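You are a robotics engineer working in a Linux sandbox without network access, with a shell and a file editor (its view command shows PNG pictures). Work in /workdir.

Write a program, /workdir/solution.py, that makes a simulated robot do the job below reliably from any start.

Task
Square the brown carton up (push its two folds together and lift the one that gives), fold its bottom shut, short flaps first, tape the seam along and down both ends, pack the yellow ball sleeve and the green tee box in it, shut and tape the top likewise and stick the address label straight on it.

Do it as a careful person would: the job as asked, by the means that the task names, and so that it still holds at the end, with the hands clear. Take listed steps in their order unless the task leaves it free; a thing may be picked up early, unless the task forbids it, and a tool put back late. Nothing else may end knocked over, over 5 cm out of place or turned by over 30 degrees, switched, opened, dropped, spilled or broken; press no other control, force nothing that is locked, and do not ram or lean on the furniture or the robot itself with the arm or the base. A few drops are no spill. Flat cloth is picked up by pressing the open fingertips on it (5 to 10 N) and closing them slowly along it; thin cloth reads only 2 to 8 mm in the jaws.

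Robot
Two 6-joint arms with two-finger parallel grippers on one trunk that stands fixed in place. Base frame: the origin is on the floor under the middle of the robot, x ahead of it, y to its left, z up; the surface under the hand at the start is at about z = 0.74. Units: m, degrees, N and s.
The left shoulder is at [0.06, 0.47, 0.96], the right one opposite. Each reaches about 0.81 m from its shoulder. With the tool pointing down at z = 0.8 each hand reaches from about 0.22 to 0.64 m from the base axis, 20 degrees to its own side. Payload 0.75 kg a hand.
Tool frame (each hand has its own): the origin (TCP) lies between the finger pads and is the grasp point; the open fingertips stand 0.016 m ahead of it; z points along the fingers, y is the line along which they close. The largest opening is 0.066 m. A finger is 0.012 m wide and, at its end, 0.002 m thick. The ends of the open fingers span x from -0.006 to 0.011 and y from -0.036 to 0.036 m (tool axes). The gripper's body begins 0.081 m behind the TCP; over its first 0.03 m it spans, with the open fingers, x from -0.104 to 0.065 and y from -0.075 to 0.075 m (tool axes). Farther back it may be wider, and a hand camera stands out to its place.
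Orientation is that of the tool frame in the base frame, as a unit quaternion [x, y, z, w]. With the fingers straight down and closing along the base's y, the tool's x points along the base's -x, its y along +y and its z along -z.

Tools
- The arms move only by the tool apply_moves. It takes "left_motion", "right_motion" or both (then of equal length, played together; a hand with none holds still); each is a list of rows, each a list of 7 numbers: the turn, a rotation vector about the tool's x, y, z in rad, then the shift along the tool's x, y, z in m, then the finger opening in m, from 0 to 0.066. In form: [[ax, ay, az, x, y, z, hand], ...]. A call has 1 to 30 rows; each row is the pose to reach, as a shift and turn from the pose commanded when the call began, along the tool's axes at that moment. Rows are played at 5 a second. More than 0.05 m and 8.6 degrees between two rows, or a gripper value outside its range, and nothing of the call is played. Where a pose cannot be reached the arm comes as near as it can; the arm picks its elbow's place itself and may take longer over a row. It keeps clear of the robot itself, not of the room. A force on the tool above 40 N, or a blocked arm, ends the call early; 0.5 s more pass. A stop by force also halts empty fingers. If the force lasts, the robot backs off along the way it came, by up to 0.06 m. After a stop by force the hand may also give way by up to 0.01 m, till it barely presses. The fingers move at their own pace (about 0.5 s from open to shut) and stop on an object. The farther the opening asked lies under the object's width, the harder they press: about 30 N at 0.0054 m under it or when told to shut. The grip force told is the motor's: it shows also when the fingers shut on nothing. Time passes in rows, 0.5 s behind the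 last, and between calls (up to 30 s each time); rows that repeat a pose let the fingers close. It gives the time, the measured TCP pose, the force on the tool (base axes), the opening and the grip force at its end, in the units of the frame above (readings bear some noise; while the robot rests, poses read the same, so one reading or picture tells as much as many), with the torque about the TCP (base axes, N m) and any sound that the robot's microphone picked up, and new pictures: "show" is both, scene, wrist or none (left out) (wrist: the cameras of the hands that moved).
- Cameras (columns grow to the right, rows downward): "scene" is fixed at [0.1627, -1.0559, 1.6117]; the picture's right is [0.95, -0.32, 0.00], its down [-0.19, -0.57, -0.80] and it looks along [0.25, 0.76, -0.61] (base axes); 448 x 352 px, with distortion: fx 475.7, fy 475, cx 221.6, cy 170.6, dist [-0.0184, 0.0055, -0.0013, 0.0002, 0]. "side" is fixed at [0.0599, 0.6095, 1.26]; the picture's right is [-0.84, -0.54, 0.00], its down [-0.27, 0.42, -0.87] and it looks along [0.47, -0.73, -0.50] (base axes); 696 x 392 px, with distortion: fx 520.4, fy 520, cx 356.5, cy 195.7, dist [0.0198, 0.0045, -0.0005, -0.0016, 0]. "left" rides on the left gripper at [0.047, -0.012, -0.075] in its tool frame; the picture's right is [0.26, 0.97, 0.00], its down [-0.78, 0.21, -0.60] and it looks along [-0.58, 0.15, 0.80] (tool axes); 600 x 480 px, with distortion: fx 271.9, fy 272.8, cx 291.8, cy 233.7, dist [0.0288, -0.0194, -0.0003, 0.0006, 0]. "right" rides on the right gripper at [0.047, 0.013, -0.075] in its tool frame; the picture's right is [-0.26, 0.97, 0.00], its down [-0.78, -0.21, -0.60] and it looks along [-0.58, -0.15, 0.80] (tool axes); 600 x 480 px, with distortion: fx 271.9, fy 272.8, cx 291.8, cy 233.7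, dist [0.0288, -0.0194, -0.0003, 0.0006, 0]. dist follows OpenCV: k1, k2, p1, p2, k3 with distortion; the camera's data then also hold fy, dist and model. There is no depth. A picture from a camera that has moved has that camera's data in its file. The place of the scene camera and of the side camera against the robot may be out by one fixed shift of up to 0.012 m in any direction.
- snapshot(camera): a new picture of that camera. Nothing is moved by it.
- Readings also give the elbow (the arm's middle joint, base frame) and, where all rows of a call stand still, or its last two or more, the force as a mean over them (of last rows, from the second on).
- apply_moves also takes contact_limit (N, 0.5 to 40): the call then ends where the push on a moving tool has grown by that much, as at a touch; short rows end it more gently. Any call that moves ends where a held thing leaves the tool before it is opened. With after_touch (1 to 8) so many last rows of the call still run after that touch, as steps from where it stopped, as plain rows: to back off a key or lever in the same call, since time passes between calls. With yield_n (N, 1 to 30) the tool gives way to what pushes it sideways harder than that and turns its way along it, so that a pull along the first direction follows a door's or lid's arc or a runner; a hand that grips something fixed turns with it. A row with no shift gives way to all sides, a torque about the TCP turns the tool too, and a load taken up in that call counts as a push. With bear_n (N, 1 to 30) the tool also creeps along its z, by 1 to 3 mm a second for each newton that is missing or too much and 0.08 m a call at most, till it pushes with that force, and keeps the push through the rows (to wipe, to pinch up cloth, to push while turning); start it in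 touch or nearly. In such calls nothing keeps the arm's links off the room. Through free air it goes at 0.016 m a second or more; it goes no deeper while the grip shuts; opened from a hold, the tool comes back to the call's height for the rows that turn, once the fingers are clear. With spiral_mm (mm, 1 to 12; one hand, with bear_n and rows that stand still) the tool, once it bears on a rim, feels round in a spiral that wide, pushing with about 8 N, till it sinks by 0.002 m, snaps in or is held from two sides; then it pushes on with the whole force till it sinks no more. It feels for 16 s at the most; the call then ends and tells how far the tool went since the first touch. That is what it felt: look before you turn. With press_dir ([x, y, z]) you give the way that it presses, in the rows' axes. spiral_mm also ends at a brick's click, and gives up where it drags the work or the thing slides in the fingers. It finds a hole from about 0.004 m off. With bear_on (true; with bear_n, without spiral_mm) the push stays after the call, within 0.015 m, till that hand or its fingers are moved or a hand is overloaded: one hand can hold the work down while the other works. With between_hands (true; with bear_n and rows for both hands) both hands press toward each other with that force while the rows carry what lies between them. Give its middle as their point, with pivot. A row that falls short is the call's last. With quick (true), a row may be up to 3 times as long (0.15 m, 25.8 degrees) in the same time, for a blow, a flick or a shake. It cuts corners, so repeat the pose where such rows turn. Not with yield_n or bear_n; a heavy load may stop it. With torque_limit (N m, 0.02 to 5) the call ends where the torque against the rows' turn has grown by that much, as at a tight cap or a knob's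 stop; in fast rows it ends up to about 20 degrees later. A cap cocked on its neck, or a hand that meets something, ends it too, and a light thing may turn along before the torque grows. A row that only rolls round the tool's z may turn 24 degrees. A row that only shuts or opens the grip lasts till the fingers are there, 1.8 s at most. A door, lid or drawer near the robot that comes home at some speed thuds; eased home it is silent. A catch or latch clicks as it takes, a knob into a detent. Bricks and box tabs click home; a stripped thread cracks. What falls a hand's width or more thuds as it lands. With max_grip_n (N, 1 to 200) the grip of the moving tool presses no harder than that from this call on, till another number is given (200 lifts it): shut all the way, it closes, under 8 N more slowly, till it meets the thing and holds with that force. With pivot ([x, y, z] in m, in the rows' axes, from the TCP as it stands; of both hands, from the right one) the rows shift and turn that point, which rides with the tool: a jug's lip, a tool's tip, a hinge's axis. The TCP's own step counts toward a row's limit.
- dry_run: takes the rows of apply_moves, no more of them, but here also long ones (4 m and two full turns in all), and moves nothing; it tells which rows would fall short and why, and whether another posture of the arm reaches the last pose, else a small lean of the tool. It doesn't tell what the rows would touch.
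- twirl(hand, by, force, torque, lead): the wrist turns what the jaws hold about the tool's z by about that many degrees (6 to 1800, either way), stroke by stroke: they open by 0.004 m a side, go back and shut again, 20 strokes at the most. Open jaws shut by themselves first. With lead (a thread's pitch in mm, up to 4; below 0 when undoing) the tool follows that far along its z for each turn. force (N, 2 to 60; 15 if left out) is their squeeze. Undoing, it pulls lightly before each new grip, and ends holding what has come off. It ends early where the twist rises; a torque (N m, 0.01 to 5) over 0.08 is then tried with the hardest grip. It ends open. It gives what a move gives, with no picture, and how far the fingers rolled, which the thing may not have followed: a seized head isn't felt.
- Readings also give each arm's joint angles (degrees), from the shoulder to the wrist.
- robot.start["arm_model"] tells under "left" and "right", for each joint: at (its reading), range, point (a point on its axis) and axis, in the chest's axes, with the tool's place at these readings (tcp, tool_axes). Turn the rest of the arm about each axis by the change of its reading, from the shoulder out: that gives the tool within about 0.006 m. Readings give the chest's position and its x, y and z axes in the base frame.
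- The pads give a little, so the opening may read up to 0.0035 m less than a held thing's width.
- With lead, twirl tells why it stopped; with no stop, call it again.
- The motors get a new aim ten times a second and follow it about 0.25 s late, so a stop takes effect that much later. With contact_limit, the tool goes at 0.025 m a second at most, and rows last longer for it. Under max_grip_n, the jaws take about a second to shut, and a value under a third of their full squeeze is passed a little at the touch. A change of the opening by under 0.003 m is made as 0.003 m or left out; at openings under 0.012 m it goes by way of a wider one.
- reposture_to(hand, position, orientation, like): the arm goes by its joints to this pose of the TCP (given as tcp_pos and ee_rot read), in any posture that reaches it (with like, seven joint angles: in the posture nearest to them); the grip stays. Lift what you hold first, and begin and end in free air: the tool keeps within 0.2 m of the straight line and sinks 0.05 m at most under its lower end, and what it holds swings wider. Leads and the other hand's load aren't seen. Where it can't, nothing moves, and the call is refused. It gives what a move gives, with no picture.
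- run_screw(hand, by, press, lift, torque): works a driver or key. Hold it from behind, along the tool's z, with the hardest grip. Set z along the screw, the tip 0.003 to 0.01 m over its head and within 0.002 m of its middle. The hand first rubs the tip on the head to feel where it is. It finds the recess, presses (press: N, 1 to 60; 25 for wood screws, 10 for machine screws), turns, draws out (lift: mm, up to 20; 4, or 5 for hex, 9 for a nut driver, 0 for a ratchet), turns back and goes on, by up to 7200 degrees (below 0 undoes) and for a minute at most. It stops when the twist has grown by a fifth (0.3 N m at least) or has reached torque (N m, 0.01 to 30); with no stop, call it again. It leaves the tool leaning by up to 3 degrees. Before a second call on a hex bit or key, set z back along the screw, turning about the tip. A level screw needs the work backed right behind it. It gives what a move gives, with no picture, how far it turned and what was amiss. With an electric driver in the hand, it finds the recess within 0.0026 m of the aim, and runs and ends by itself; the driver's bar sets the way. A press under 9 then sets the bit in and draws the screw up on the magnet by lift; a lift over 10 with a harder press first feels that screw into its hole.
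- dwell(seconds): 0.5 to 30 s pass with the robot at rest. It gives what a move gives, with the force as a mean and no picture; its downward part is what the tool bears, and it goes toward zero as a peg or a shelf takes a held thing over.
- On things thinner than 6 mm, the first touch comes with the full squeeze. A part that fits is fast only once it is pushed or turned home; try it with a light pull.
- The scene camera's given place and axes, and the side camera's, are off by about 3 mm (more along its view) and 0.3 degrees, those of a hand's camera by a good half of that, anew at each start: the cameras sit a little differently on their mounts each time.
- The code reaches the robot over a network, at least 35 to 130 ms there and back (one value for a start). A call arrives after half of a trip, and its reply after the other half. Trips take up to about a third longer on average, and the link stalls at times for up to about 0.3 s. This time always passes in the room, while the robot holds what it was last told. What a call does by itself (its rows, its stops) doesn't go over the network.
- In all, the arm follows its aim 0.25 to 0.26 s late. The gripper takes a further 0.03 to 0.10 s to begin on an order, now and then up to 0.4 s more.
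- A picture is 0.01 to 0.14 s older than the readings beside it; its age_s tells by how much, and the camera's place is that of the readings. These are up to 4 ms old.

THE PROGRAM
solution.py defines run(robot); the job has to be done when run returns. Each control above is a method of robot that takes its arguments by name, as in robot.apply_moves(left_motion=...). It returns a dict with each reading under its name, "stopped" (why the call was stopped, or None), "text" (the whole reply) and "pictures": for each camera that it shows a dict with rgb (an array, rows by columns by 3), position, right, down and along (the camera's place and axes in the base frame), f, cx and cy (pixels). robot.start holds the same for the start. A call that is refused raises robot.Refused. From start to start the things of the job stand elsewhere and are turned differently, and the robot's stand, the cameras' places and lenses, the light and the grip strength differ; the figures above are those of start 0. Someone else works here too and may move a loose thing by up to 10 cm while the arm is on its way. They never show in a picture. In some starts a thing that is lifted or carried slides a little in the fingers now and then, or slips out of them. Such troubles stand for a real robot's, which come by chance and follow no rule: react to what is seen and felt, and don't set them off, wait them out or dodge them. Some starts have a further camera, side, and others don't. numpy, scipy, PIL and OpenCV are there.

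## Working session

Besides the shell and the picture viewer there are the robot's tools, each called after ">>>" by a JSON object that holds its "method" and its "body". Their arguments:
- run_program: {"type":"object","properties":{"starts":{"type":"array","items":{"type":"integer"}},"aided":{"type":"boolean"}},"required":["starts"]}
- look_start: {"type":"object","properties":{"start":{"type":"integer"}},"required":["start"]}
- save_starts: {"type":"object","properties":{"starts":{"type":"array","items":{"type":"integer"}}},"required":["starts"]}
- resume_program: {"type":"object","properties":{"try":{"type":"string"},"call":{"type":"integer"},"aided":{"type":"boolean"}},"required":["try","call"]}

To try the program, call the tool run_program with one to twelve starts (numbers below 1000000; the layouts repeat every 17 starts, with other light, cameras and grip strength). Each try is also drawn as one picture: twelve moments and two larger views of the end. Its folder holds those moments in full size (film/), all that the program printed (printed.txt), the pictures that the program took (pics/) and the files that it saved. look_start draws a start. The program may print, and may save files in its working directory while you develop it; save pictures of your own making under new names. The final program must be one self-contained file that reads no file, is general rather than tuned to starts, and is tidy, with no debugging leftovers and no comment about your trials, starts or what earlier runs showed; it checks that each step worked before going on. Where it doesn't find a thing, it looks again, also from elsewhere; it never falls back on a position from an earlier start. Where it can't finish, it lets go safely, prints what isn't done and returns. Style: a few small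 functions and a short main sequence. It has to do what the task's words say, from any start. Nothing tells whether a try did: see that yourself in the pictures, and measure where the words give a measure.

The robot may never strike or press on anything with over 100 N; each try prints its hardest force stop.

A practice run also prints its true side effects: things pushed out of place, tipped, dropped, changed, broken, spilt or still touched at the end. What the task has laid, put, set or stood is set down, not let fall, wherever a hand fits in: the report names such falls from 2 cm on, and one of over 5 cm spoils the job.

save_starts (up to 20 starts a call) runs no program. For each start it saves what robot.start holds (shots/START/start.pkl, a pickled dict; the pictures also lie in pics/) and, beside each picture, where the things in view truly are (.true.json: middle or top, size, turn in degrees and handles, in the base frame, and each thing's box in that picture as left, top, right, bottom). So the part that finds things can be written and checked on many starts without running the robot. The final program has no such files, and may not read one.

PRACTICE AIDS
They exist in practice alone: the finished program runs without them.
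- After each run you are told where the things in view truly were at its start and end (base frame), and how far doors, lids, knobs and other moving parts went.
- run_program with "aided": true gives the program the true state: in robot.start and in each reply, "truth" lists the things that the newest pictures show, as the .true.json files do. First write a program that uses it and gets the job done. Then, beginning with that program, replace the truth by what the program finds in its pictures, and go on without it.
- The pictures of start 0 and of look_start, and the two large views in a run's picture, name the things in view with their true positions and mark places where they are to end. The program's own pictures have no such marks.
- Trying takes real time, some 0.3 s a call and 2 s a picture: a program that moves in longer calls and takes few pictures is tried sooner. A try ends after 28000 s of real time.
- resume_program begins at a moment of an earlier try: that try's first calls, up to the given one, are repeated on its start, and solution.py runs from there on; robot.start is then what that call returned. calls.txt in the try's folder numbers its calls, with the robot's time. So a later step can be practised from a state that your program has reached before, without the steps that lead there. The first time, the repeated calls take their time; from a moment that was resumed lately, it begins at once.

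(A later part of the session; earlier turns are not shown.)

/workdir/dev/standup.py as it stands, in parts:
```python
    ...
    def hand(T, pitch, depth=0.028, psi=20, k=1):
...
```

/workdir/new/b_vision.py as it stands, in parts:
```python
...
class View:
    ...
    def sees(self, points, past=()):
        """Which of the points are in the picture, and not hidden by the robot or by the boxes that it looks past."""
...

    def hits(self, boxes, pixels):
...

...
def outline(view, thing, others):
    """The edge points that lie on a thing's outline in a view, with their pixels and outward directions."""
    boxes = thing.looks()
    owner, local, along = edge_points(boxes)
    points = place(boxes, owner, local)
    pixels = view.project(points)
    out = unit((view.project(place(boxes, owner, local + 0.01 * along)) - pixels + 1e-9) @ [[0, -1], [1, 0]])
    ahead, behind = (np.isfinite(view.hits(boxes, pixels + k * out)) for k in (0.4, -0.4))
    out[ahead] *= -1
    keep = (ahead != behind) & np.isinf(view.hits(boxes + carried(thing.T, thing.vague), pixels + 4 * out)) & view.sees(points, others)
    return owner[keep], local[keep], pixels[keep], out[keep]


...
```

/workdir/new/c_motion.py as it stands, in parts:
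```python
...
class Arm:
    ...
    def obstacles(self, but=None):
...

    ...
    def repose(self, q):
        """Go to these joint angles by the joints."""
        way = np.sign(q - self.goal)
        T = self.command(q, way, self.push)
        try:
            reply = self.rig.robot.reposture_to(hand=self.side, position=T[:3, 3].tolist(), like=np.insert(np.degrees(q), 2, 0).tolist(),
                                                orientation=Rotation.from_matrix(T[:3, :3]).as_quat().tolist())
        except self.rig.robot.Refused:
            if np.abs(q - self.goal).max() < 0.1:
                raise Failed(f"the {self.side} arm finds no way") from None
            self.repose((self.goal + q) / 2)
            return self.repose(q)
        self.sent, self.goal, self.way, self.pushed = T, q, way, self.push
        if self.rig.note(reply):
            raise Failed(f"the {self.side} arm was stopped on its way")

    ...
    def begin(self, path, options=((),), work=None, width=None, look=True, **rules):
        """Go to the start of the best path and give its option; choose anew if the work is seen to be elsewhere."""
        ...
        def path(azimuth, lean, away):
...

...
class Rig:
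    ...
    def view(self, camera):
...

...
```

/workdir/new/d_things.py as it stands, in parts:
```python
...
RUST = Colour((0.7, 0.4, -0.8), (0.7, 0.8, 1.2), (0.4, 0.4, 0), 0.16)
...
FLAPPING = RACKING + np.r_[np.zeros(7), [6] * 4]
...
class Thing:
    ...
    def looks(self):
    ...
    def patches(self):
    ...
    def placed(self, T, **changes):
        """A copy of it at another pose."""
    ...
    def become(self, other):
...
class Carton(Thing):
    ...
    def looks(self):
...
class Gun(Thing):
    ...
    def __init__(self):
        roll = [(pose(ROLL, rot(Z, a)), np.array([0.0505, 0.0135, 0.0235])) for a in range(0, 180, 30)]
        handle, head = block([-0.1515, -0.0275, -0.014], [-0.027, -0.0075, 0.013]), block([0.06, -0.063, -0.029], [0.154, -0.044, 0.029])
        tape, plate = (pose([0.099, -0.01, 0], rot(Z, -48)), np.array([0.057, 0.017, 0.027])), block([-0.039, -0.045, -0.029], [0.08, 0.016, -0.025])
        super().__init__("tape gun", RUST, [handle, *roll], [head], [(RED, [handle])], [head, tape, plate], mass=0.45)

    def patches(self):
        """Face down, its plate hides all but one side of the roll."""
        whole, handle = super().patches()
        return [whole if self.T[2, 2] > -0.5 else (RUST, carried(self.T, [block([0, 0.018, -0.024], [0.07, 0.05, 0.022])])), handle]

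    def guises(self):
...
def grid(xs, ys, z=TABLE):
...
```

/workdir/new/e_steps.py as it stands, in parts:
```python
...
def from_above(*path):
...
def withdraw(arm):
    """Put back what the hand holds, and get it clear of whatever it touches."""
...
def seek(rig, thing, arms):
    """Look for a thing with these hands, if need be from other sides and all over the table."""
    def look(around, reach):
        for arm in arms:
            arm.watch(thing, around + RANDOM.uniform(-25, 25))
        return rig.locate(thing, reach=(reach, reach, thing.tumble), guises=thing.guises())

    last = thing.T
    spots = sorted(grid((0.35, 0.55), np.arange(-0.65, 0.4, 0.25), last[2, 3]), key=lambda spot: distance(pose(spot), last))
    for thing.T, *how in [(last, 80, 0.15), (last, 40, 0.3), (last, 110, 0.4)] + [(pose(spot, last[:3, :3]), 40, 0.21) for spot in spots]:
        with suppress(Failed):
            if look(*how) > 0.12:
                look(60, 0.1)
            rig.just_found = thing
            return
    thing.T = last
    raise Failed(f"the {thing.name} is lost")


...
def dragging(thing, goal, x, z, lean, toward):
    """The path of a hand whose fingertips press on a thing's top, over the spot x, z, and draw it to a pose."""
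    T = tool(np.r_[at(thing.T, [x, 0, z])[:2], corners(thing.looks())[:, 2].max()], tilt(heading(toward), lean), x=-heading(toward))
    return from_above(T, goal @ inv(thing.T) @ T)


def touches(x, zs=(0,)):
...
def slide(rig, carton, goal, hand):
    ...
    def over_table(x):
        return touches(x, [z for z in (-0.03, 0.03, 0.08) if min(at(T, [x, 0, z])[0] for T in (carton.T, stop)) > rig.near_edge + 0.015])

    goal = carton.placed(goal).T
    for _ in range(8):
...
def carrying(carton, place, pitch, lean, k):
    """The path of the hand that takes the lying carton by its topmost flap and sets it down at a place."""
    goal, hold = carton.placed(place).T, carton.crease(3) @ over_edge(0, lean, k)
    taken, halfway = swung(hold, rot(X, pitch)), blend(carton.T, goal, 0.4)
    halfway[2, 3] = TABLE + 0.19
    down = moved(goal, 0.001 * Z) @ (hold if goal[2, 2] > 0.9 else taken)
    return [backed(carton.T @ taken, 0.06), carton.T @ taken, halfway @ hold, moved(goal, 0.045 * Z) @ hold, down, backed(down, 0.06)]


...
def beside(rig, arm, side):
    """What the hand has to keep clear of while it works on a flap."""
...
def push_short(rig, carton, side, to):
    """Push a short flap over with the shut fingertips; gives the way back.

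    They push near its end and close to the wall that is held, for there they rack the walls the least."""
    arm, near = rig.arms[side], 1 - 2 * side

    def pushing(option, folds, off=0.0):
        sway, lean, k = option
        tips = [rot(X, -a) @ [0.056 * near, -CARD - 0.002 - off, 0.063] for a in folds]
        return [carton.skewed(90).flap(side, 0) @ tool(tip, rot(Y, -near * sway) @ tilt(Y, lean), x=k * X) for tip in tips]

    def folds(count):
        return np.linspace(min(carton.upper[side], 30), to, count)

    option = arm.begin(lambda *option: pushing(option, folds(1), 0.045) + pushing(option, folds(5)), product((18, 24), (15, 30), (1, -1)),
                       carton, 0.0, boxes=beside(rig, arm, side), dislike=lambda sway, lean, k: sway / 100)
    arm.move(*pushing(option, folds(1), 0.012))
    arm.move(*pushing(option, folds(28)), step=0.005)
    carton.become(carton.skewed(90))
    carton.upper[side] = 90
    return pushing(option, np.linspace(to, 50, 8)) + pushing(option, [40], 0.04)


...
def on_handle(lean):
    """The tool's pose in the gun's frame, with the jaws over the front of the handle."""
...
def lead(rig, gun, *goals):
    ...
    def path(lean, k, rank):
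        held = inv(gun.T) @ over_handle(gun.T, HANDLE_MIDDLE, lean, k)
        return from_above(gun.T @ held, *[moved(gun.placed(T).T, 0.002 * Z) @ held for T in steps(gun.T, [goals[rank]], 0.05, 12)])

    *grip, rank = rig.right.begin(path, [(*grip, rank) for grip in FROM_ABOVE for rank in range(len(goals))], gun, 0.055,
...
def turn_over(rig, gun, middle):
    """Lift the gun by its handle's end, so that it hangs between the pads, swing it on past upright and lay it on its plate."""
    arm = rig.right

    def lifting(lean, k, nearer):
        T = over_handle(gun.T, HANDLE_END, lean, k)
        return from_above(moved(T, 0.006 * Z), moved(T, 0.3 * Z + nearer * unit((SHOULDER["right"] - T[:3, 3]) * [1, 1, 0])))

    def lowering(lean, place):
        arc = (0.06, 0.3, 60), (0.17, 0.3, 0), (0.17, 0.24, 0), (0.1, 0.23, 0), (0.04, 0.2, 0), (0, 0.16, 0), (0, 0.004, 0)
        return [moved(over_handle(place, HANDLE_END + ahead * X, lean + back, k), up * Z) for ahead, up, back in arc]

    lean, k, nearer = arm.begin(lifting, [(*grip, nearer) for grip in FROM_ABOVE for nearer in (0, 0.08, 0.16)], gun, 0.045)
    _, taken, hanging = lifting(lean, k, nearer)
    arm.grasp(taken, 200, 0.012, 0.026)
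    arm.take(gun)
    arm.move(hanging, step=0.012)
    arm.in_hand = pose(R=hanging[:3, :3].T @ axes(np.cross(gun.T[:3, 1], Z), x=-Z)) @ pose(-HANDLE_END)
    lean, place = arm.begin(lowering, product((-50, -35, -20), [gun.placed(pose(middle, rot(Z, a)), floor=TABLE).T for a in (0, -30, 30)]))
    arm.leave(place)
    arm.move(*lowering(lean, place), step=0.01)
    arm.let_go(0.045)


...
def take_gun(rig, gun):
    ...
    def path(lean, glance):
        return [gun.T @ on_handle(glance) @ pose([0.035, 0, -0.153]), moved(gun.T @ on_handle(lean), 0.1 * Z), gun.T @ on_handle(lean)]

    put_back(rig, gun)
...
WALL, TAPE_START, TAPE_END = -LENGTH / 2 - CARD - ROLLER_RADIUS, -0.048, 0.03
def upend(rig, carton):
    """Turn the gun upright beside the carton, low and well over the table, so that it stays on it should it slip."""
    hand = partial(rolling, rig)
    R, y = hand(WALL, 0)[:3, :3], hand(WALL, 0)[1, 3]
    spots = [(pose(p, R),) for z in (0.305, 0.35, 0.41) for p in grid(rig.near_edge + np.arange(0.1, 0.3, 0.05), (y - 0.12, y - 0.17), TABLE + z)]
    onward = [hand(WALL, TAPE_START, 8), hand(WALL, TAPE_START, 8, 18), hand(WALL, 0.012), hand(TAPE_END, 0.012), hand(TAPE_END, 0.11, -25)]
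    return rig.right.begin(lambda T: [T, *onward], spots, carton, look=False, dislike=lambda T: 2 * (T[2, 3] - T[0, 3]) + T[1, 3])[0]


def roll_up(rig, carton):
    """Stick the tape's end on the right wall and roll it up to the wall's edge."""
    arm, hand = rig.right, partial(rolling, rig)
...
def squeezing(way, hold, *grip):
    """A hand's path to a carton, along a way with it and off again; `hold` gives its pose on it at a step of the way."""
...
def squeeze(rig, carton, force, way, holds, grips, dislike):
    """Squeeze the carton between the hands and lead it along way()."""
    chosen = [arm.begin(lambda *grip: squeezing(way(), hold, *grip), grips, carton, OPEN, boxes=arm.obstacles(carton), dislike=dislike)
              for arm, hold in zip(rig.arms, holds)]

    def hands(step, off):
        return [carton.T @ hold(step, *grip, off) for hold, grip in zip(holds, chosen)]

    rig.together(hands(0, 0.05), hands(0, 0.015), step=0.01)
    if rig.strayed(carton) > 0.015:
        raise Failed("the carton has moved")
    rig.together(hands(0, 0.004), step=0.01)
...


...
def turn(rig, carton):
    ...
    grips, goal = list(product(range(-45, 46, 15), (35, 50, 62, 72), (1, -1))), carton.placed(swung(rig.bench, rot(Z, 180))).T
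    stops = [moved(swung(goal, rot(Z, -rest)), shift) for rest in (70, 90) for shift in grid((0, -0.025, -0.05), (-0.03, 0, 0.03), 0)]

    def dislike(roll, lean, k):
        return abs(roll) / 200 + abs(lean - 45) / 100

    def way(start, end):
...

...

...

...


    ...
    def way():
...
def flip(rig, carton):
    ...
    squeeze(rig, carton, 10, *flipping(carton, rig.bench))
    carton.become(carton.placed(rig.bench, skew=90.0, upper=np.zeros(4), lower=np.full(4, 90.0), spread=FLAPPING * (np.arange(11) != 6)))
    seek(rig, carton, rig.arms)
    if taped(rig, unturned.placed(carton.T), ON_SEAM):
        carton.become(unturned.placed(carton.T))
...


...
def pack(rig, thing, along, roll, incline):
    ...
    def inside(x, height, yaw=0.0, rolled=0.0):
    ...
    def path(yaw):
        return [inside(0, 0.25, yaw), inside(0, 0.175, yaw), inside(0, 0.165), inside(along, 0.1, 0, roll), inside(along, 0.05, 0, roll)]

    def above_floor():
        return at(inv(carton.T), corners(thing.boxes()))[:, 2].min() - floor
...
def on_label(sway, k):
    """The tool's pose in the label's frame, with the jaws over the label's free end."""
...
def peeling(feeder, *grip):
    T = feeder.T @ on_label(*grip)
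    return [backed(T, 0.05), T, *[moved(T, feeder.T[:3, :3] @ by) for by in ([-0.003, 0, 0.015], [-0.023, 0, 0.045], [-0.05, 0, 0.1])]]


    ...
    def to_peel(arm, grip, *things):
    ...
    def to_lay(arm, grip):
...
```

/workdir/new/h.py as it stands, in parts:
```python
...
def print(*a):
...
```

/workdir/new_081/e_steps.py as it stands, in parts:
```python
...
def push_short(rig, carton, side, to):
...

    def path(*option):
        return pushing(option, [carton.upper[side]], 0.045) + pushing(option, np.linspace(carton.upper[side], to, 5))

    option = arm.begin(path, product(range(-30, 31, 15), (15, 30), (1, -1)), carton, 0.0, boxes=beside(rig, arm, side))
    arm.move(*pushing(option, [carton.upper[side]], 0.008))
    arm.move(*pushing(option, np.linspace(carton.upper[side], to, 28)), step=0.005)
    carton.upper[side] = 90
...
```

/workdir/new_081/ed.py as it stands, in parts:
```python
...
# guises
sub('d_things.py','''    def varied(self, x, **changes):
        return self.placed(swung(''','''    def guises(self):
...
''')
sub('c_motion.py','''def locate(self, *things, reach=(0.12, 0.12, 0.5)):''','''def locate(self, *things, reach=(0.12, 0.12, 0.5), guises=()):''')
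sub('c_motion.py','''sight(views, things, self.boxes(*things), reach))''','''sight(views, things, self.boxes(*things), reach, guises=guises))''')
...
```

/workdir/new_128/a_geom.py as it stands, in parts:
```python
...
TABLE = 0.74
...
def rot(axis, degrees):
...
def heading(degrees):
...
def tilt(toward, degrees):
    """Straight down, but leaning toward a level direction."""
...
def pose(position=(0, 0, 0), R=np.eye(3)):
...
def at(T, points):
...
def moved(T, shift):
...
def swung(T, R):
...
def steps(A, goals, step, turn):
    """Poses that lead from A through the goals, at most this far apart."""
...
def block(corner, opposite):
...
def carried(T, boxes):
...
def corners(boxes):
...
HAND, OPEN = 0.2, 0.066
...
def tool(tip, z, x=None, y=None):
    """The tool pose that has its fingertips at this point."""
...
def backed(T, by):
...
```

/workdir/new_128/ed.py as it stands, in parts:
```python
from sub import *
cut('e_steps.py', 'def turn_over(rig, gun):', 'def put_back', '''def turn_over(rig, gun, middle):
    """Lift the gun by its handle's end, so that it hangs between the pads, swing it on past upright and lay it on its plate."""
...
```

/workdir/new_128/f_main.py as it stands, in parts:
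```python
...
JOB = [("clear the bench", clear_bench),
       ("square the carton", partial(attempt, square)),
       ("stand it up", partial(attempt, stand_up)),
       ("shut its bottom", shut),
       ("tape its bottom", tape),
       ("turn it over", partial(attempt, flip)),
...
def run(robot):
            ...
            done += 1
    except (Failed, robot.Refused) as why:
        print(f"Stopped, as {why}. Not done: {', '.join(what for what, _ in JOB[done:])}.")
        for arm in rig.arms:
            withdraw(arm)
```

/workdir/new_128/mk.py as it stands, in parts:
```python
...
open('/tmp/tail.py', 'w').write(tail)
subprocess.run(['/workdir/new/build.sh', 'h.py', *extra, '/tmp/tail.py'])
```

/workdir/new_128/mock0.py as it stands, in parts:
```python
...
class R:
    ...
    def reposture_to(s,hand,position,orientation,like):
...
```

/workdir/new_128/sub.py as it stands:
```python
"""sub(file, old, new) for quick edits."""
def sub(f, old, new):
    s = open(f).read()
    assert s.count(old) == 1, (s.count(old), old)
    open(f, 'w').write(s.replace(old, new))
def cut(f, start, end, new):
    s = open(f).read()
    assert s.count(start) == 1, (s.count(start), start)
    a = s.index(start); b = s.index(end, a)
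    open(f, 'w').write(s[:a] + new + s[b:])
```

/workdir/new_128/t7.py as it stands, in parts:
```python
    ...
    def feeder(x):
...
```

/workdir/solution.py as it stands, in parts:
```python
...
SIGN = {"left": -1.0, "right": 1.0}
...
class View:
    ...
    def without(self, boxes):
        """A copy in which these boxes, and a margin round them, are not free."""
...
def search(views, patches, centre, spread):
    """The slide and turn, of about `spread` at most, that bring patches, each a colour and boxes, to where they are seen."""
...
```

```bash
cd /workdir; rm -rf new_132; cp -r new new_132; cd new; cat > /tmp/e.py <<'EOF'
import sys; sys.path.insert(0,'/workdir/new')
from sub import *
sub('b_vision.py','''    keep = (ahead != behind) & np.isinf(view.hits(boxes + carried(thing.T, thing.vague), pixels + 4 * out)) & view.sees(points, others)
''','''    bare = np.isinf(view.hits(boxes + carried(thing.T, thing.vague), pixels + 4 * out))
    keep = (ahead != behind) & bare & view.sees(points, others)
''')
sub('c_motion.py','''            reply = self.rig.robot.reposture_to(hand=self.side, position=T[:3, 3].tolist(), like=np.insert(np.degrees(q), 2, 0).tolist(),
                                                orientation=Rotation.from_matrix(T[:3, :3]).as_quat().tolist())
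''','''            reply = self.rig.robot.reposture_to(hand=self.side, position=T[:3, 3].tolist(),
                                                orientation=Rotation.from_matrix(T[:3, :3]).as_quat().tolist(),
                                                like=np.insert(np.degrees(q), 2, 0).tolist())
''')
sub('d_things.py','''        handle, head = block([-0.1515, -0.0275, -0.014], [-0.027, -0.0075, 0.013]), block([0.06, -0.063, -0.029], [0.154, -0.044, 0.029])
        tape, plate = (pose([0.099, -0.01, 0], rot(Z, -48)), np.array([0.057, 0.017, 0.027])), block([-0.039, -0.045, -0.029], [0.08, 0.016, -0.025])
''','''        handle = block([-0.1515, -0.0275, -0.014], [-0.027, -0.0075, 0.013])
        head = block([0.06, -0.063, -0.029], [0.154, -0.044, 0.029])
        plate = block([-0.039, -0.045, -0.029], [0.08, 0.016, -0.025])
        tape = pose([0.099, -0.01, 0], rot(Z, -48)), np.array([0.057, 0.017, 0.027])
''')
sub('d_things.py','''        return [whole if self.T[2, 2] > -0.5 else (RUST, carried(self.T, [block([0, 0.018, -0.024], [0.07, 0.05, 0.022])])), handle]
''','''        side = RUST, carried(self.T, [block([0, 0.018, -0.024], [0.07, 0.05, 0.022])])
        return [whole if self.T[2, 2] > -0.5 else side, handle]
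''')
f='e_steps.py'
sub(f,'''    for thing.T, *how in [(last, 80, 0.15), (last, 40, 0.3), (last, 110, 0.4)] + [(pose(spot, last[:3, :3]), 40, 0.21) for spot in spots]:
''','''    elsewhere = [(pose(spot, last[:3, :3]), 40, 0.21) for spot in spots]
    for thing.T, *how in [(last, 80, 0.15), (last, 40, 0.3), (last, 110, 0.4), *elsewhere]:
''')
sub(f,'''    T = tool(np.r_[at(thing.T, [x, 0, z])[:2], corners(thing.looks())[:, 2].max()], tilt(heading(toward), lean), x=-heading(toward))
''','''    tip = np.r_[at(thing.T, [x, 0, z])[:2], corners(thing.looks())[:, 2].max()]
    T = tool(tip, tilt(heading(toward), lean), x=-heading(toward))
''')
sub(f,'''        return touches(x, [z for z in (-0.03, 0.03, 0.08) if min(at(T, [x, 0, z])[0] for T in (carton.T, stop)) > rig.near_edge + 0.015])
''','''        return touches(x, [z for z in (-0.03, 0.03, 0.08)
                           if min(at(T, [x, 0, z])[0] for T in (carton.T, stop)) > rig.near_edge + 0.015])
''')
sub(f,'''    return [backed(carton.T @ taken, 0.06), carton.T @ taken, halfway @ hold, moved(goal, 0.045 * Z) @ hold, down, backed(down, 0.06)]
''','''    way = [carton.T @ taken, halfway @ hold, moved(goal, 0.045 * Z) @ hold, down]
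    return [backed(way[0], 0.06), *way, backed(down, 0.06)]
''')
sub(f,'''    option = arm.begin(lambda *option: pushing(option, folds(1), 0.045) + pushing(option, folds(5)), product((18, 24), (15, 30), (1, -1)),
                       carton, 0.0, boxes=beside(rig, arm, side), dislike=lambda sway, lean, k: sway / 100)
''','''    def path(*option):
        return pushing(option, folds(1), 0.045) + pushing(option, folds(5))

    option = arm.begin(path, product((18, 24), (15, 30), (1, -1)), carton, 0.0, boxes=beside(rig, arm, side),
                       dislike=lambda sway, lean, k: sway / 100)
''')
sub(f,'''        return from_above(gun.T @ held, *[moved(gun.placed(T).T, 0.002 * Z) @ held for T in steps(gun.T, [goals[rank]], 0.05, 12)])
''','''        way = [moved(gun.placed(T).T, 0.002 * Z) for T in steps(gun.T, [goals[rank]], 0.05, 12)]
        return from_above(*[T @ held for T in (gun.T, *way)])
''')
sub(f,'''    lean, place = arm.begin(lowering, product((-50, -35, -20), [gun.placed(pose(middle, rot(Z, a)), floor=TABLE).T for a in (0, -30, 30)]))
''','''    places = [gun.placed(pose(middle, rot(Z, a)), floor=TABLE).T for a in (0, -30, 30)]
    lean, place = arm.begin(lowering, product((-50, -35, -20), places))
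''')
sub(f,'''        return [gun.T @ on_handle(glance) @ pose([0.035, 0, -0.153]), moved(gun.T @ on_handle(lean), 0.1 * Z), gun.T @ on_handle(lean)]
''','''        T = gun.T @ on_handle(lean)
        return [gun.T @ on_handle(glance) @ pose([0.035, 0, -0.153]), moved(T, 0.1 * Z), T]
''')
sub(f,'''    spots = [(pose(p, R),) for z in (0.305, 0.35, 0.41) for p in grid(rig.near_edge + np.arange(0.1, 0.3, 0.05), (y - 0.12, y - 0.17), TABLE + z)]
    onward = [hand(WALL, TAPE_START, 8), hand(WALL, TAPE_START, 8, 18), hand(WALL, 0.012), hand(TAPE_END, 0.012), hand(TAPE_END, 0.11, -25)]
    return rig.right.begin(lambda T: [T, *onward], spots, carton, look=False, dislike=lambda T: 2 * (T[2, 3] - T[0, 3]) + T[1, 3])[0]
''','''    spots = [(pose(p, R),) for z in (0.305, 0.35, 0.41)
             for p in grid(rig.near_edge + np.arange(0.1, 0.3, 0.05), (y - 0.12, y - 0.17), TABLE + z)]
    onward = [hand(WALL, TAPE_START, 8), hand(WALL, TAPE_START, 8, 18), hand(WALL, 0.012),
              hand(TAPE_END, 0.012), hand(TAPE_END, 0.11, -25)]
    return rig.right.begin(lambda T: [T, *onward], spots, carton, look=False,
                           dislike=lambda T: 2 * (T[2, 3] - T[0, 3]) + T[1, 3])[0]
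''')
sub(f,'''    chosen = [arm.begin(lambda *grip: squeezing(way(), hold, *grip), grips, carton, OPEN, boxes=arm.obstacles(carton), dislike=dislike)
              for arm, hold in zip(rig.arms, holds)]
''','''    chosen = [arm.begin(lambda *grip: squeezing(way(), hold, *grip), grips, carton, OPEN, boxes=arm.obstacles(carton),
                        dislike=dislike) for arm, hold in zip(rig.arms, holds)]
''')
sub(f,'''    stops = [moved(swung(goal, rot(Z, -rest)), shift) for rest in (70, 90) for shift in grid((0, -0.025, -0.05), (-0.03, 0, 0.03), 0)]
''','''    stops = [moved(swung(goal, rot(Z, -rest)), shift) for rest in (70, 90)
             for shift in grid((0, -0.025, -0.05), (-0.03, 0, 0.03), 0)]
''')
sub(f,'''    carton.become(carton.placed(rig.bench, skew=90.0, upper=np.zeros(4), lower=np.full(4, 90.0), spread=FLAPPING * (np.arange(11) != 6)))
''','''    carton.become(carton.placed(rig.bench, skew=90.0, upper=np.zeros(4), lower=np.full(4, 90.0),
                                spread=FLAPPING * (np.arange(11) != 6)))
''')
sub(f,'''        return [inside(0, 0.25, yaw), inside(0, 0.175, yaw), inside(0, 0.165), inside(along, 0.1, 0, roll), inside(along, 0.05, 0, roll)]
''','''        return [inside(0, 0.25, yaw), inside(0, 0.175, yaw), inside(0, 0.165),
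                inside(along, 0.1, 0, roll), inside(along, 0.05, 0, roll)]
''')
sub('f_main.py','''    except (Failed, robot.Refused) as why:
        print(f"Stopped, as {why}. Not done: {', '.join(what for what, _ in JOB[done:])}.")
        for arm in rig.arms:
            withdraw(arm)
''','''    except Exception as why:
        print(f"Stopped: {why}. Not done: {', '.join(what for what, _ in JOB[done:])}.")
        for arm in rig.arms:
            with suppress(robot.Refused):
                withdraw(arm)
''')
EOF
python3 /tmp/e.py; awk 'length>130 {print FILENAME":"FNR":"$0}' [a-f]_*.py; cat mk.py; cat h.py; grep -n "FLAPPING\|RACKING\|SLIDING" d_things.py
```

```text
d_things.py:190:        change = search([view.without(others if reach[0] > 0.2 else []) for view in views], guess.patches(), guess.T[:3, 3], reach)
e_steps.py:884:    return [backed(T, 0.05), T, *[moved(T, feeder.T[:3, :3] @ by) for by in ([-0.003, 0, 0.015], [-0.023, 0, 0.045], [-0.05, 0, 0.1])]]
e_steps.py:910:        grip = min(product(-SIGN[arm.side] * np.arange(-10, 21, 10), (1, -1)), key=lambda grip: to_peel(arm, grip) + to_lay(arm, grip))
"""mk.py [run_dir point] [stop=N] [extra.py ...]: builds solution.py with the harness, resuming at a checkpoint."""
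import sys, subprocess, base64, re, glob
a = sys.argv[1:]; extra = [x for x in a if x.endswith('.py')]; stop = [x for x in a if x.startswith('stop=')]; a = [x for x in a if x not in extra + stop]
tail = ''
if a and a[1].startswith('@'):
    import pickle
    d = glob.glob(f'/workdir/runs/{a[0]}*')[0]
    blob = next(l[2] for l in pickle.load(open(d + '/locs.pkl', 'rb')) if l[0] == int(a[1][1:]))
    tail += 'AT = %s, base64.b64decode(%r)\n' % (a[1][1:], base64.b64encode(blob).decode())
elif a:
    d = glob.glob(f'/workdir/runs/{a[0]}*')[0]
    tail += 'RESUME = base64.b64decode(%r)\n' % base64.b64encode(open(f'{d}/state{int(a[1]):02d}.bin', 'rb').read()).decode()
    print(d.replace('/workdir/', ''), [l for l in open(d + '/log.txt') if l.startswith(f'== {a[1]} ')])
if stop: tail += f'STOP = {stop[0][5:]}\n'
open('/tmp/tail.py', 'w').write(tail)
subprocess.run(['/workdir/new/build.sh', 'h.py', *extra, '/tmp/tail.py'])


# ================================================================ development harness
import base64, builtins, io, pickle, sys, time, traceback, zlib
np.set_printoptions(suppress=True, linewidth=220)
H = type("H", (), dict(calls=0, point=0, skip=None, truth={}, rig=None, locs=[], shares=[], snaps=[], t0=time.process_time()))
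LOG = open("log.txt", "w")
NAMES = {"carton": "brown carton", "ball sleeve": "yellow ball sleeve", "tee box": "green tee box", "tape gun": "red tape gun",
         "label feeder": "address label", "label": "address label"}


def print(*a):
    builtins.print(*a, file=LOG, flush=True)


def mm(v):
    return "[" + " ".join("%.0f" % (1000 * x) for x in np.ravel(v)) + "]"


def opt(o):
    return "(" + " ".join("%g" % round(x, 3) if np.ndim(x) == 0 else mm(x[:3, 3]) for x in o) + ")"


def where(skip=()):
    f, out = sys._getframe(2), []
    while f and len(out) < 2:
        n = f.f_code.co_name
        if n not in skip and n[0] not in "<_" and n not in ("attempt", "run", "begin", "watch", "locate", "seek", "choose"): out.append(n)
        f = f.f_back
    return "/".join(out[::-1])


class Proxy:
    def __init__(self, robot):
        self.robot, self.start, self.Refused = robot, robot.start, robot.Refused

    def __getattr__(self, name):
        def _call(**k):
            try: reply = getattr(self.robot, name)(**k)
            except self.Refused as e:
                print("  #%d REFUSED" % H.calls, name, str(e)[:200]); raise
            H.calls += 1
            if name == "snapshot": H.snaps.append(H.calls)
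            for t in reply.get("truth") or []: H.truth[t["name"]] = dict(t, call=H.calls)
            if name != "snapshot":
                for line in reply["text"].splitlines():
                    if line.startswith("heard") and "rip" not in line or "out of reach" in line: print("  #%d" % H.calls, where(), line[:150])
                if reply.get("stopped"): print("  #%d STOP" % H.calls, where(("play", "move", "both", "shift", "jaws", "repose")), reply["stopped"][:110])
            return reply
        return _call


def live(rig):
    out = {"rig": rig, "left": rig.left, "right": rig.right}
    out.update({"cam_" + c.name: c for c in rig.cameras})
    out.update({n: getattr(rig, n) for n in ("carton", "sleeve", "tees", "feeder", "gun") if hasattr(rig, n)})
    return out


def dump(rig, extra=None):
    objs = live(rig); ids = {id(o): k for k, o in objs.items()}
    ids.update({id(v): "G" + k for k, v in globals().items() if isinstance(v, Colour) or isinstance(v, type) and v.__module__ == Rig.__module__})
    f = io.BytesIO(); p = pickle.Pickler(f); p.persistent_id = lambda o: ids.get(id(o))
    state = {k: {a: ({x: y for x, y in b.items() if x not in ("pictures", "truth")} if a == "last" else b) for a, b in vars(o).items() if a != "robot"} for k, o in objs.items()}
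    p.dump((state, extra))
    return zlib.compress(pickle.dumps(({k: type(o).__name__ for k, o in objs.items()}, f.getvalue())))


def restore(blob, objs=None):
    kinds, data = pickle.loads(zlib.decompress(blob))
    objs = objs or {k: object.__new__(globals()[c]) for k, c in kinds.items()}
    u = pickle.Unpickler(io.BytesIO(data)); u.persistent_load = lambda k: globals()[k[1:]] if k[0] == "G" else objs[k]
    state, extra = u.load()
    for k, v in state.items(): vars(objs[k]).update(v)
    if "gun" in objs: objs["gun"].__class__, objs["gun"].vague, objs["gun"].dull = Gun, Gun().vague, Gun().dull
    objs["rig"].just_found = getattr(objs["rig"], "just_found", None)
    if not hasattr(objs["rig"], "gun_place") and "gun" in objs: objs["rig"].gun_place = objs["gun"].T
    return objs, extra


def checkpoint(name):
    """True if the step is to be skipped."""
    H.point += 1
    if H.skip is not None:
        if H.point < H.skip: return True
        H.skip = None; restore(RESUME, H.objs); H.rig.note(H.rig.robot.dwell(seconds=0.5)); patch(H.rig)
    elif not MOCK:
        H.rig.note(H.rig.robot.dwell(seconds=0.5))
    if not MOCK: open("state%02d.bin" % H.point, "wb").write(dump(H.rig, (H.point, H.calls, H.job, H.job_point)))
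    print("== %d %s #%d t=%.0f cpu=%.0f" % (H.point, name, H.calls, H.rig.last["time"], time.process_time() - H.t0))
    if H.point == STOP: raise KeyboardInterrupt


def flaps():
    g = lambda n: H.truth.get("brown carton " + n)
    a = lambda n: "%3.0f" % g(n)["now"] if g(n) and g(n)["call"] > H.calls - 5 else "  -"
    fl = {w: [a(f"{s} {w} flap").strip() for s in ("left", "right", "front", "back")] for w in ("bottom", "top")}
    return "w" + a("left wall").strip() + "".join(" %s %s" % (w[0], " ".join(v)) for w, v in fl.items() if set(v) - {"0", "-0", "1", "-1", "-", "2"})


def against(thing):
    t = H.truth.get(NAMES[thing.name])
    if not t or t["call"] < H.calls - 5: return ""
    if thing.name == "carton":
        off = min([at(thing.T @ thing.wall(s), [0, -CARD / 2, 0]) - t["centre"] for s in (2, 3)], key=np.linalg.norm)
        return "err %s %.0f %s" % (mm(off), (bearing(thing.T[:3, 0]) - t["yaw"] + 90) % 180 - 90, flaps())
    if thing.name == "tape gun" and not thing.floor:
        d = inv(thing.T)[:3, :3] @ unit(np.array(t["centre"]) - t["handles"][0])
        return "err %s dir %.0f %.0f grip %s %s" % (mm(thing.T[:3, 3] - t["centre"]), bearing(d) - 10.4, np.degrees(d[2]), mm(inv(H.rig.right.in_hand)[:3, 3]), inv(H.rig.right.in_hand)[:3, 2].round(2))
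    return "err %s %.0f tilt %s" % (mm(thing.T[:3, 3] - t["centre"]), (bearing(thing.T[:3, 0]) - t["yaw"] - 90 * ("label" in thing.name) + 90) % 180 - 90, t["tilt"])


def traced():
    _attempt, _locate, _refine, _choose, _begin, _press, _shows, _grasp = attempt, Rig.locate, refine, Arm.choose, Arm.begin, Arm.press, Rig.redder, Arm.grasp

    def _a(step, rig, thing, *more, **k):
        if not checkpoint(step.__name__ + " " + thing.name): return step(rig, thing, *more) if MOCK else _attempt(step, rig, thing, *more, **k)

    def _r(views, things, others, slack):
        out = _refine(views, things, others, slack); H.shares.append(round(float(out[2]), 2)); H.used = "".join(v.camera.name[:2] + " " for v in views)
        return out

    def _l(rig, *things, **k):
        H.shares, H.snaps, H.used, before, blob = [], [], "", [a.chain.base[:3, 3] for a in rig.arms], dump(rig, (things, k))
        try:
            d = _locate(rig, *things, **k)
        except Failed:
            print("  #%d LOST %s %s" % (H.calls, where(), things[0].name), H.shares, H.used, against(things[0])); raise
        finally:
            H.locs.append((H.calls, list(H.snaps), blob, dict(H.truth), {a: b for a, b in rig.last.items() if a not in ("pictures", "truth")})); pickle.dump(H.locs, open("locs.pkl", "wb"))
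        c = things[0]
        print("  #%d see %s %s" % (H.calls, where(), c.name), *H.shares, H.used + "d=%.0f" % (d * 1000), *[mm(a.chain.base[:3, 3] - b) for a, b in zip(rig.arms, before)],
              "%s %.0f" % (mm(c.T[:2, 3]), bearing(c.T[:3, 0])), "sk %.0f %s" % (c.skew, str(c.upper.round().astype(int)) * bool(np.abs(c.upper).max() > 3 and c.upper.min() < 90)) if c.name == "carton" else "", *[against(t) for t in things])
        return d

    def _c(arm, *a, **k):
        H.chosen = _choose(arm, *a, **k)
        if H.chosen[0] > 1.7 and sys._getframe(1).f_code.co_name == "begin" and sys._getframe(3).f_code.co_name != "watch": why(arm, *a, **k)
        return H.chosen

    def _b(arm, *a, **k):
        if H.skip is not None: return
        try: return _begin(arm, *a, **k)
        finally:
            c = H.chosen
            if sys._getframe(1).f_code.co_name != "watch" and (VERBOSE or c[0] > 1.1 + 0.7 * ("fill/pack" in where())): print("  %s %s cost %.2f" % (arm.side[0], where(), c[0]), c[1] if c[1] is None else opt(c[1]), c[2] is not None and np.degrees(c[2]).round().astype(int))

    def _p(arm, force, T):
        off = _press(arm, force, T)
        if not MOCK: print("  #%d press %s %s" % (H.calls, arm.side[0], where()), mm(off), np.round(H.rig.last[arm.side + "_wrist_force"]))
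        return off

    def _s(rig, colour, points):
        v = _shows(rig, colour, points); print("  #%d shows %s %.2f" % (H.calls, where(), v)); return v

    def _g(arm, *a):
        try: _grasp(arm, *a)
        finally:
            if not MOCK: print("  #%d grasp %s %s w=%.1f f=%.0f" % (H.calls, arm.side[0], where(("take_flap",)), arm.width * 1000, H.rig.last[arm.side + "_grip_force"]))

    _play = Rig.play
    Rig.play = lambda rig, *a, **k: None if H.skip is not None else _play(rig, *a, **k)
    globals().update(attempt=_a, refine=_r)
    Arm.choose, Arm.begin, Arm.press, Arm.grasp = _c, _b, _p, _g
    if not MOCK: Rig.locate, Rig.redder = _l, _s


def patch(rig):
    pass


RESUME, STOP, MOCK, VERBOSE, AT = None, None, False, True, None


def run(robot):
    traced(); first = 0
    if AT:
        H.objs, H.calls, H.job, H.job_point = restore(AT[1])[0], AT[0], 0, 0
        rig = H.rig = H.objs["rig"]; rig.robot = Proxy(robot); rig.note(rig.robot.dwell(seconds=0.5))
        try: job(rig)
        except Exception: print("FAILED #%d" % H.calls, "".join(traceback.format_exc().splitlines(True)[-1 if sys.exc_info()[0] is Failed else -7:]))
        return
    if RESUME:
        H.objs, (H.skip, H.calls, first, H.point) = restore(RESUME)
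        rig = H.rig = H.objs["rig"]; rig.robot = Proxy(robot)
    else:
        rig = H.rig = Rig(Proxy(robot))
    try:
        for a in rig.arms: a.taken = getattr(a, "taken", None)
        if not RESUME:
            find_things(rig)
            for t in H.truth.values(): t["call"] = H.calls
            print("edges %.3f %.3f" % (rig.near_edge, rig.left_end), "clutter", [mm(corners([b])[[0, -1]]) for b in rig.furniture[2:]], H.shares)
            for t in rig.things: print("  ", t.name, mm(t.T[:3, 3]), "%.0f" % bearing(t.T[:3, 0]), against(t)[:22])
        for H.job in range(first, len(JOB)):
            H.job_point, (what, step) = H.point, JOB[H.job]
            if not isinstance(step, partial): checkpoint(what); step(rig, rig.carton)
            else: attempt(*step.args, rig, rig.carton)
            if H.job == 0: print("places", mm(rig.bench[:2, 3]), mm(rig.packing_place[:2, 3]), mm(rig.squaring_place[:2, 3]), "%.0f" % bearing(rig.squaring_place[:3, 0]), *["%s %.0f" % (mm(t.T[:2, 3]), bearing(t.T[:3, 0])) for t in (rig.sleeve, rig.tees)])
        print("DONE #%d t=%.0f cpu=%.0f" % (H.calls, rig.last["time"], time.process_time() - H.t0))
    except KeyboardInterrupt:
        pass
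    except Exception:
        print("FAILED #%d" % H.calls, "".join(traceback.format_exc().splitlines(True)[-1 if sys.exc_info()[0] is Failed else -7:]))
    if not MOCK:
        for c in rig.cameras: rig.robot.snapshot(camera=c.name)
        print("end", flaps())


def why(arm, path, options=((),), work=None, boxes=None, **k):
    """What is in the way of each option."""
    rig = arm.rig; other = rig.arms[arm.side == "left"]
    named = [(t.name, t.boxes()) for t in rig.things if t is not arm.held] + [("furniture%d" % i, [b]) for i, b in enumerate(rig.furniture)] + [("other", other.body(other.goal) + other.front(other.goal))]
    ways = sorted([(c, i, o, qs) for i, o in enumerate(options) for c, qs in arm.chain.postures(path(*o))], key=lambda w: w[:2])
    print("   why: %d of %d options have postures" % (len({w[1] for w in ways}), len(list(options))))
    for c, i, o, qs in ways[:2]:
        body, front = [b for q in qs for b in arm.body(q)], [b for q in qs for b in arm.front(q)]
        print("   why: %.2f" % c, opt(o), *["%s %s %.0f" % (part, n, 1000 * g) for part, bs in (("body", body), ("front", front)) for n, b in named if (g := gap(bs, b)) < 0.012])
19:SLIDING = np.r_[0.02, 0.02, 0, 0, 0, 0.2, np.zeros(5)]
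20:RACKING = SLIDING + np.r_[np.zeros(6), 8, np.zeros(4)]
21:FLAPPING = RACKING + np.r_[np.zeros(7), [6] * 4]
34:        self.T, self.floor, self.spread, self.vague, self.mass = np.eye(4), TABLE, SLIDING, vague, mass
165:        changes, shifts = np.split(x, [len(SLIDING) * len(things)])
276:        spread = np.r_[self.spread, np.tile(SLIDING, len(things))]
```

```bash
cd /workdir/new; (timeout 500 python3 mock.py 3 > /tmp/m3.txt 2>&1 &) ; timeout 500 python3 mock.py 16 | tail -5; sleep 5; tail -5 /tmp/m3.txt
```

```text
   why: 1 of 2 options have postures
   why: 0.10 (1 20 180) body carton 3 front tee box 8 front furniture0 11
   why: 1.00 (1 20 180) body carton 3 front tee box 8 front furniture0 11
  l pack/pick cost 1.93 (1 20 180) [ 35  48  62 -14  54  41]
DONE #625 t=1097 cpu=85
--- layout 3
places [410 -40] [410 30] [420 -95] 100 [490 340] 180 [550 250] 0
DONE #639 t=1113 cpu=84
```

```bash
cd /workdir/new; cat > /tmp/e.py <<'EOF'
import sys; sys.path.insert(0,'/workdir/new')
from sub import *
sub('d_things.py','''        change = search([view.without(others if reach[0] > 0.2 else []) for view in views], guess.patches(), guess.T[:3, 3], reach)
''','''        free = [view.without(others if reach[0] > 0.2 else []) for view in views]
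        change = search(free, guess.patches(), guess.T[:3, 3], reach)
''')
f='e_steps.py'
sub(f,'''    T = feeder.T @ on_label(*grip)
    return [backed(T, 0.05), T, *[moved(T, feeder.T[:3, :3] @ by) for by in ([-0.003, 0, 0.015], [-0.023, 0, 0.045], [-0.05, 0, 0.1])]]
''','''    T, way = feeder.T @ on_label(*grip), ([-0.003, 0, 0.015], [-0.023, 0, 0.045], [-0.05, 0, 0.1])
    return [backed(T, 0.05), T, *[moved(T, feeder.T[:3, :3] @ by) for by in way]]
''')
sub(f,'''        grip = min(product(-SIGN[arm.side] * np.arange(-10, 21, 10), (1, -1)), key=lambda grip: to_peel(arm, grip) + to_lay(arm, grip))
''','''        grips = product(-SIGN[arm.side] * np.arange(-10, 21, 10), (1, -1))
        grip = min(grips, key=lambda grip: to_peel(arm, grip) + to_lay(arm, grip))
''')
EOF
python3 /tmp/e.py; python3 mk.py stop=2; python3 -c "import ast;ast.parse(open('/workdir/solution.py').read())"
```

```text
(no output)
```

>>> {"method": "run_program", "body": {"starts": [120], "aided": true}}

```text
start 120: the program ran to its end; ended at 182 s after 113 calls; force stops 0; side effects: none; picture: runs/133_start120/film.png
truly, at the start (base frame, m): brown carton middle [0.398, -0.217, 0.742], turned -58.0 degrees; yellow ball sleeve middle [0.407, 0.009, 0.763], turned 156.0 degrees; brown carton inside top [0.36, -0.241, 0.818], turned -58.0 degrees; green tee box middle [0.398, 0.155, 0.755], turned 121.0 degrees; address label middle [0.556, 0.024, 0.815], turned -75.0 degrees; brown carton back bottom flap middle [0.403, -0.391, 0.751], turned to 0.0 degrees (shut 90.0, open 0.0); brown carton front bottom flap middle [0.323, -0.265, 0.742], turned to 0.0 degrees (shut 90.0, open 0.0); brown carton left bottom flap middle [0.31, -0.237, 0.748], turned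 to 0.0 degrees (shut 90.0, open 0.0); brown carton back wall middle [0.478, -0.344, 0.751], turned to 178.0 degrees (shut 90.0, open 0.0); brown carton left wall middle [0.382, -0.192, 0.748], turned to 2.0 degrees (shut 90.0, open 0.0); brown carton right bottom flap middle [0.422, -0.415, 0.744], turned to -0.0 degrees (shut 90.0, open 0.0); brown carton back top flap middle [0.553, -0.296, 0.751], turned to 0.0 degrees (shut 90.0, open 0.0); brown carton left top flap middle [0.453, -0.146, 0.748], turned to 0.0 degrees (shut 90.0, open 0.0); brown carton front top flap middle [0.473, -0.17, 0.742], turned to 0.0 degrees (shut 90.0, open 0.0); red tape gun middle [0.435, -0.581, 0.769], turned 14.0 degrees; label feeder middle [0.59, 0.033, 0.777], turned -75.0 degrees
truly, at the end (base frame, m): yellow ball sleeve middle [0.407, 0.009, 0.763], turned 156.0 degrees; brown carton inside top [0.36, -0.241, 0.818], turned -58.0 degrees; green tee box middle [0.398, 0.155, 0.755], turned 121.0 degrees; address label middle [0.556, 0.024, 0.815], turned -75.0 degrees; brown carton back bottom flap middle [0.403, -0.391, 0.751], turned to 0.0 degrees (shut 90.0, open 0.0); brown carton back wall middle [0.478, -0.344, 0.751], turned to 178.0 degrees (shut 90.0, open 0.0); brown carton right bottom flap middle [0.422, -0.415, 0.744], turned to -0.0 degrees (shut 90.0, open 0.0); brown carton back top flap middle [0.553, -0.296, 0.751], turned to 0.0 degrees (shut 90.0, open 0.0); brown carton front bottom flap middle [0.323, -0.265, 0.742], turned to 0.0 degrees (shut 90.0, open 0.0); red tape gun middle [0.435, -0.581, 0.769], turned 14.0 degrees; brown carton left bottom flap middle [0.31, -0.237, 0.748], turned to 0.0 degrees (shut 90.0, open 0.0); brown carton left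 wall middle [0.382, -0.192, 0.748], turned to 2.0 degrees (shut 90.0, open 0.0); brown carton front top flap middle [0.473, -0.17, 0.742], turned to 0.0 degrees (shut 90.0, open 0.0); brown carton left top flap middle [0.453, -0.146, 0.748], turned to 0.0 degrees (shut 90.0, open 0.0)
truly, parts that move: brown carton back bottom flap turns from 90 (shut) to 0 (open) degrees: 0 at the start, 0 to 0 on the way, 0 at the end; brown carton front bottom flap turns from 90 (shut) to 0 (open) degrees: 0 at the start, 0 to 0 on the way, 0 at the end; brown carton left bottom flap turns from 90 (shut) to 0 (open) degrees: 0 at the start, 0 to 0 on the way, 0 at the end; brown carton back wall turns from 90 (shut) to 0 (open) degrees: 178 at the start, 178 to 178 on the way, 178 at the end; brown carton left wall turns from 90 (shut) to 0 (open) degrees: 2 at the start, 2 to 2 on the way, 2 at the end; brown carton right bottom flap turns from 90 (shut) to 0 (open) degrees: -0 at the start, -0 to -0 on the way, -0 at the end; brown carton back top flap turns from 90 (shut) to 0 (open) degrees: 0 at the start, 0 to 0 on the way, 0 at the end; brown carton left top flap turns from 90 (shut) to 0 (open) degrees: 0 at the start, 0 to 0 on the way, 0 at the end
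```

```bash
cd /workdir/new; tail -8 ../runs/133_start120/log.txt | cut -c1-200; python3 mk.py
```

```text
   carton [438 -281 746] 122 err [-0 -1 -0] 0 w2
   ball sleeve [406 10 763] -24 err [-1 1 0] -0 tilt 0
   tee box [395 157 755] 120 err [-3 2 0] -1 tilt 0
   label feeder [555 24 815] 16 err [-1 0 0] 1 tilt 0
   tape gun [435 -581 769] 14 err [0 -0 0] 0 tilt 0
== 1 clear the bench #108 t=154 cpu=49
== 2 park tee box #109 t=181 cpu=76
end w2
```

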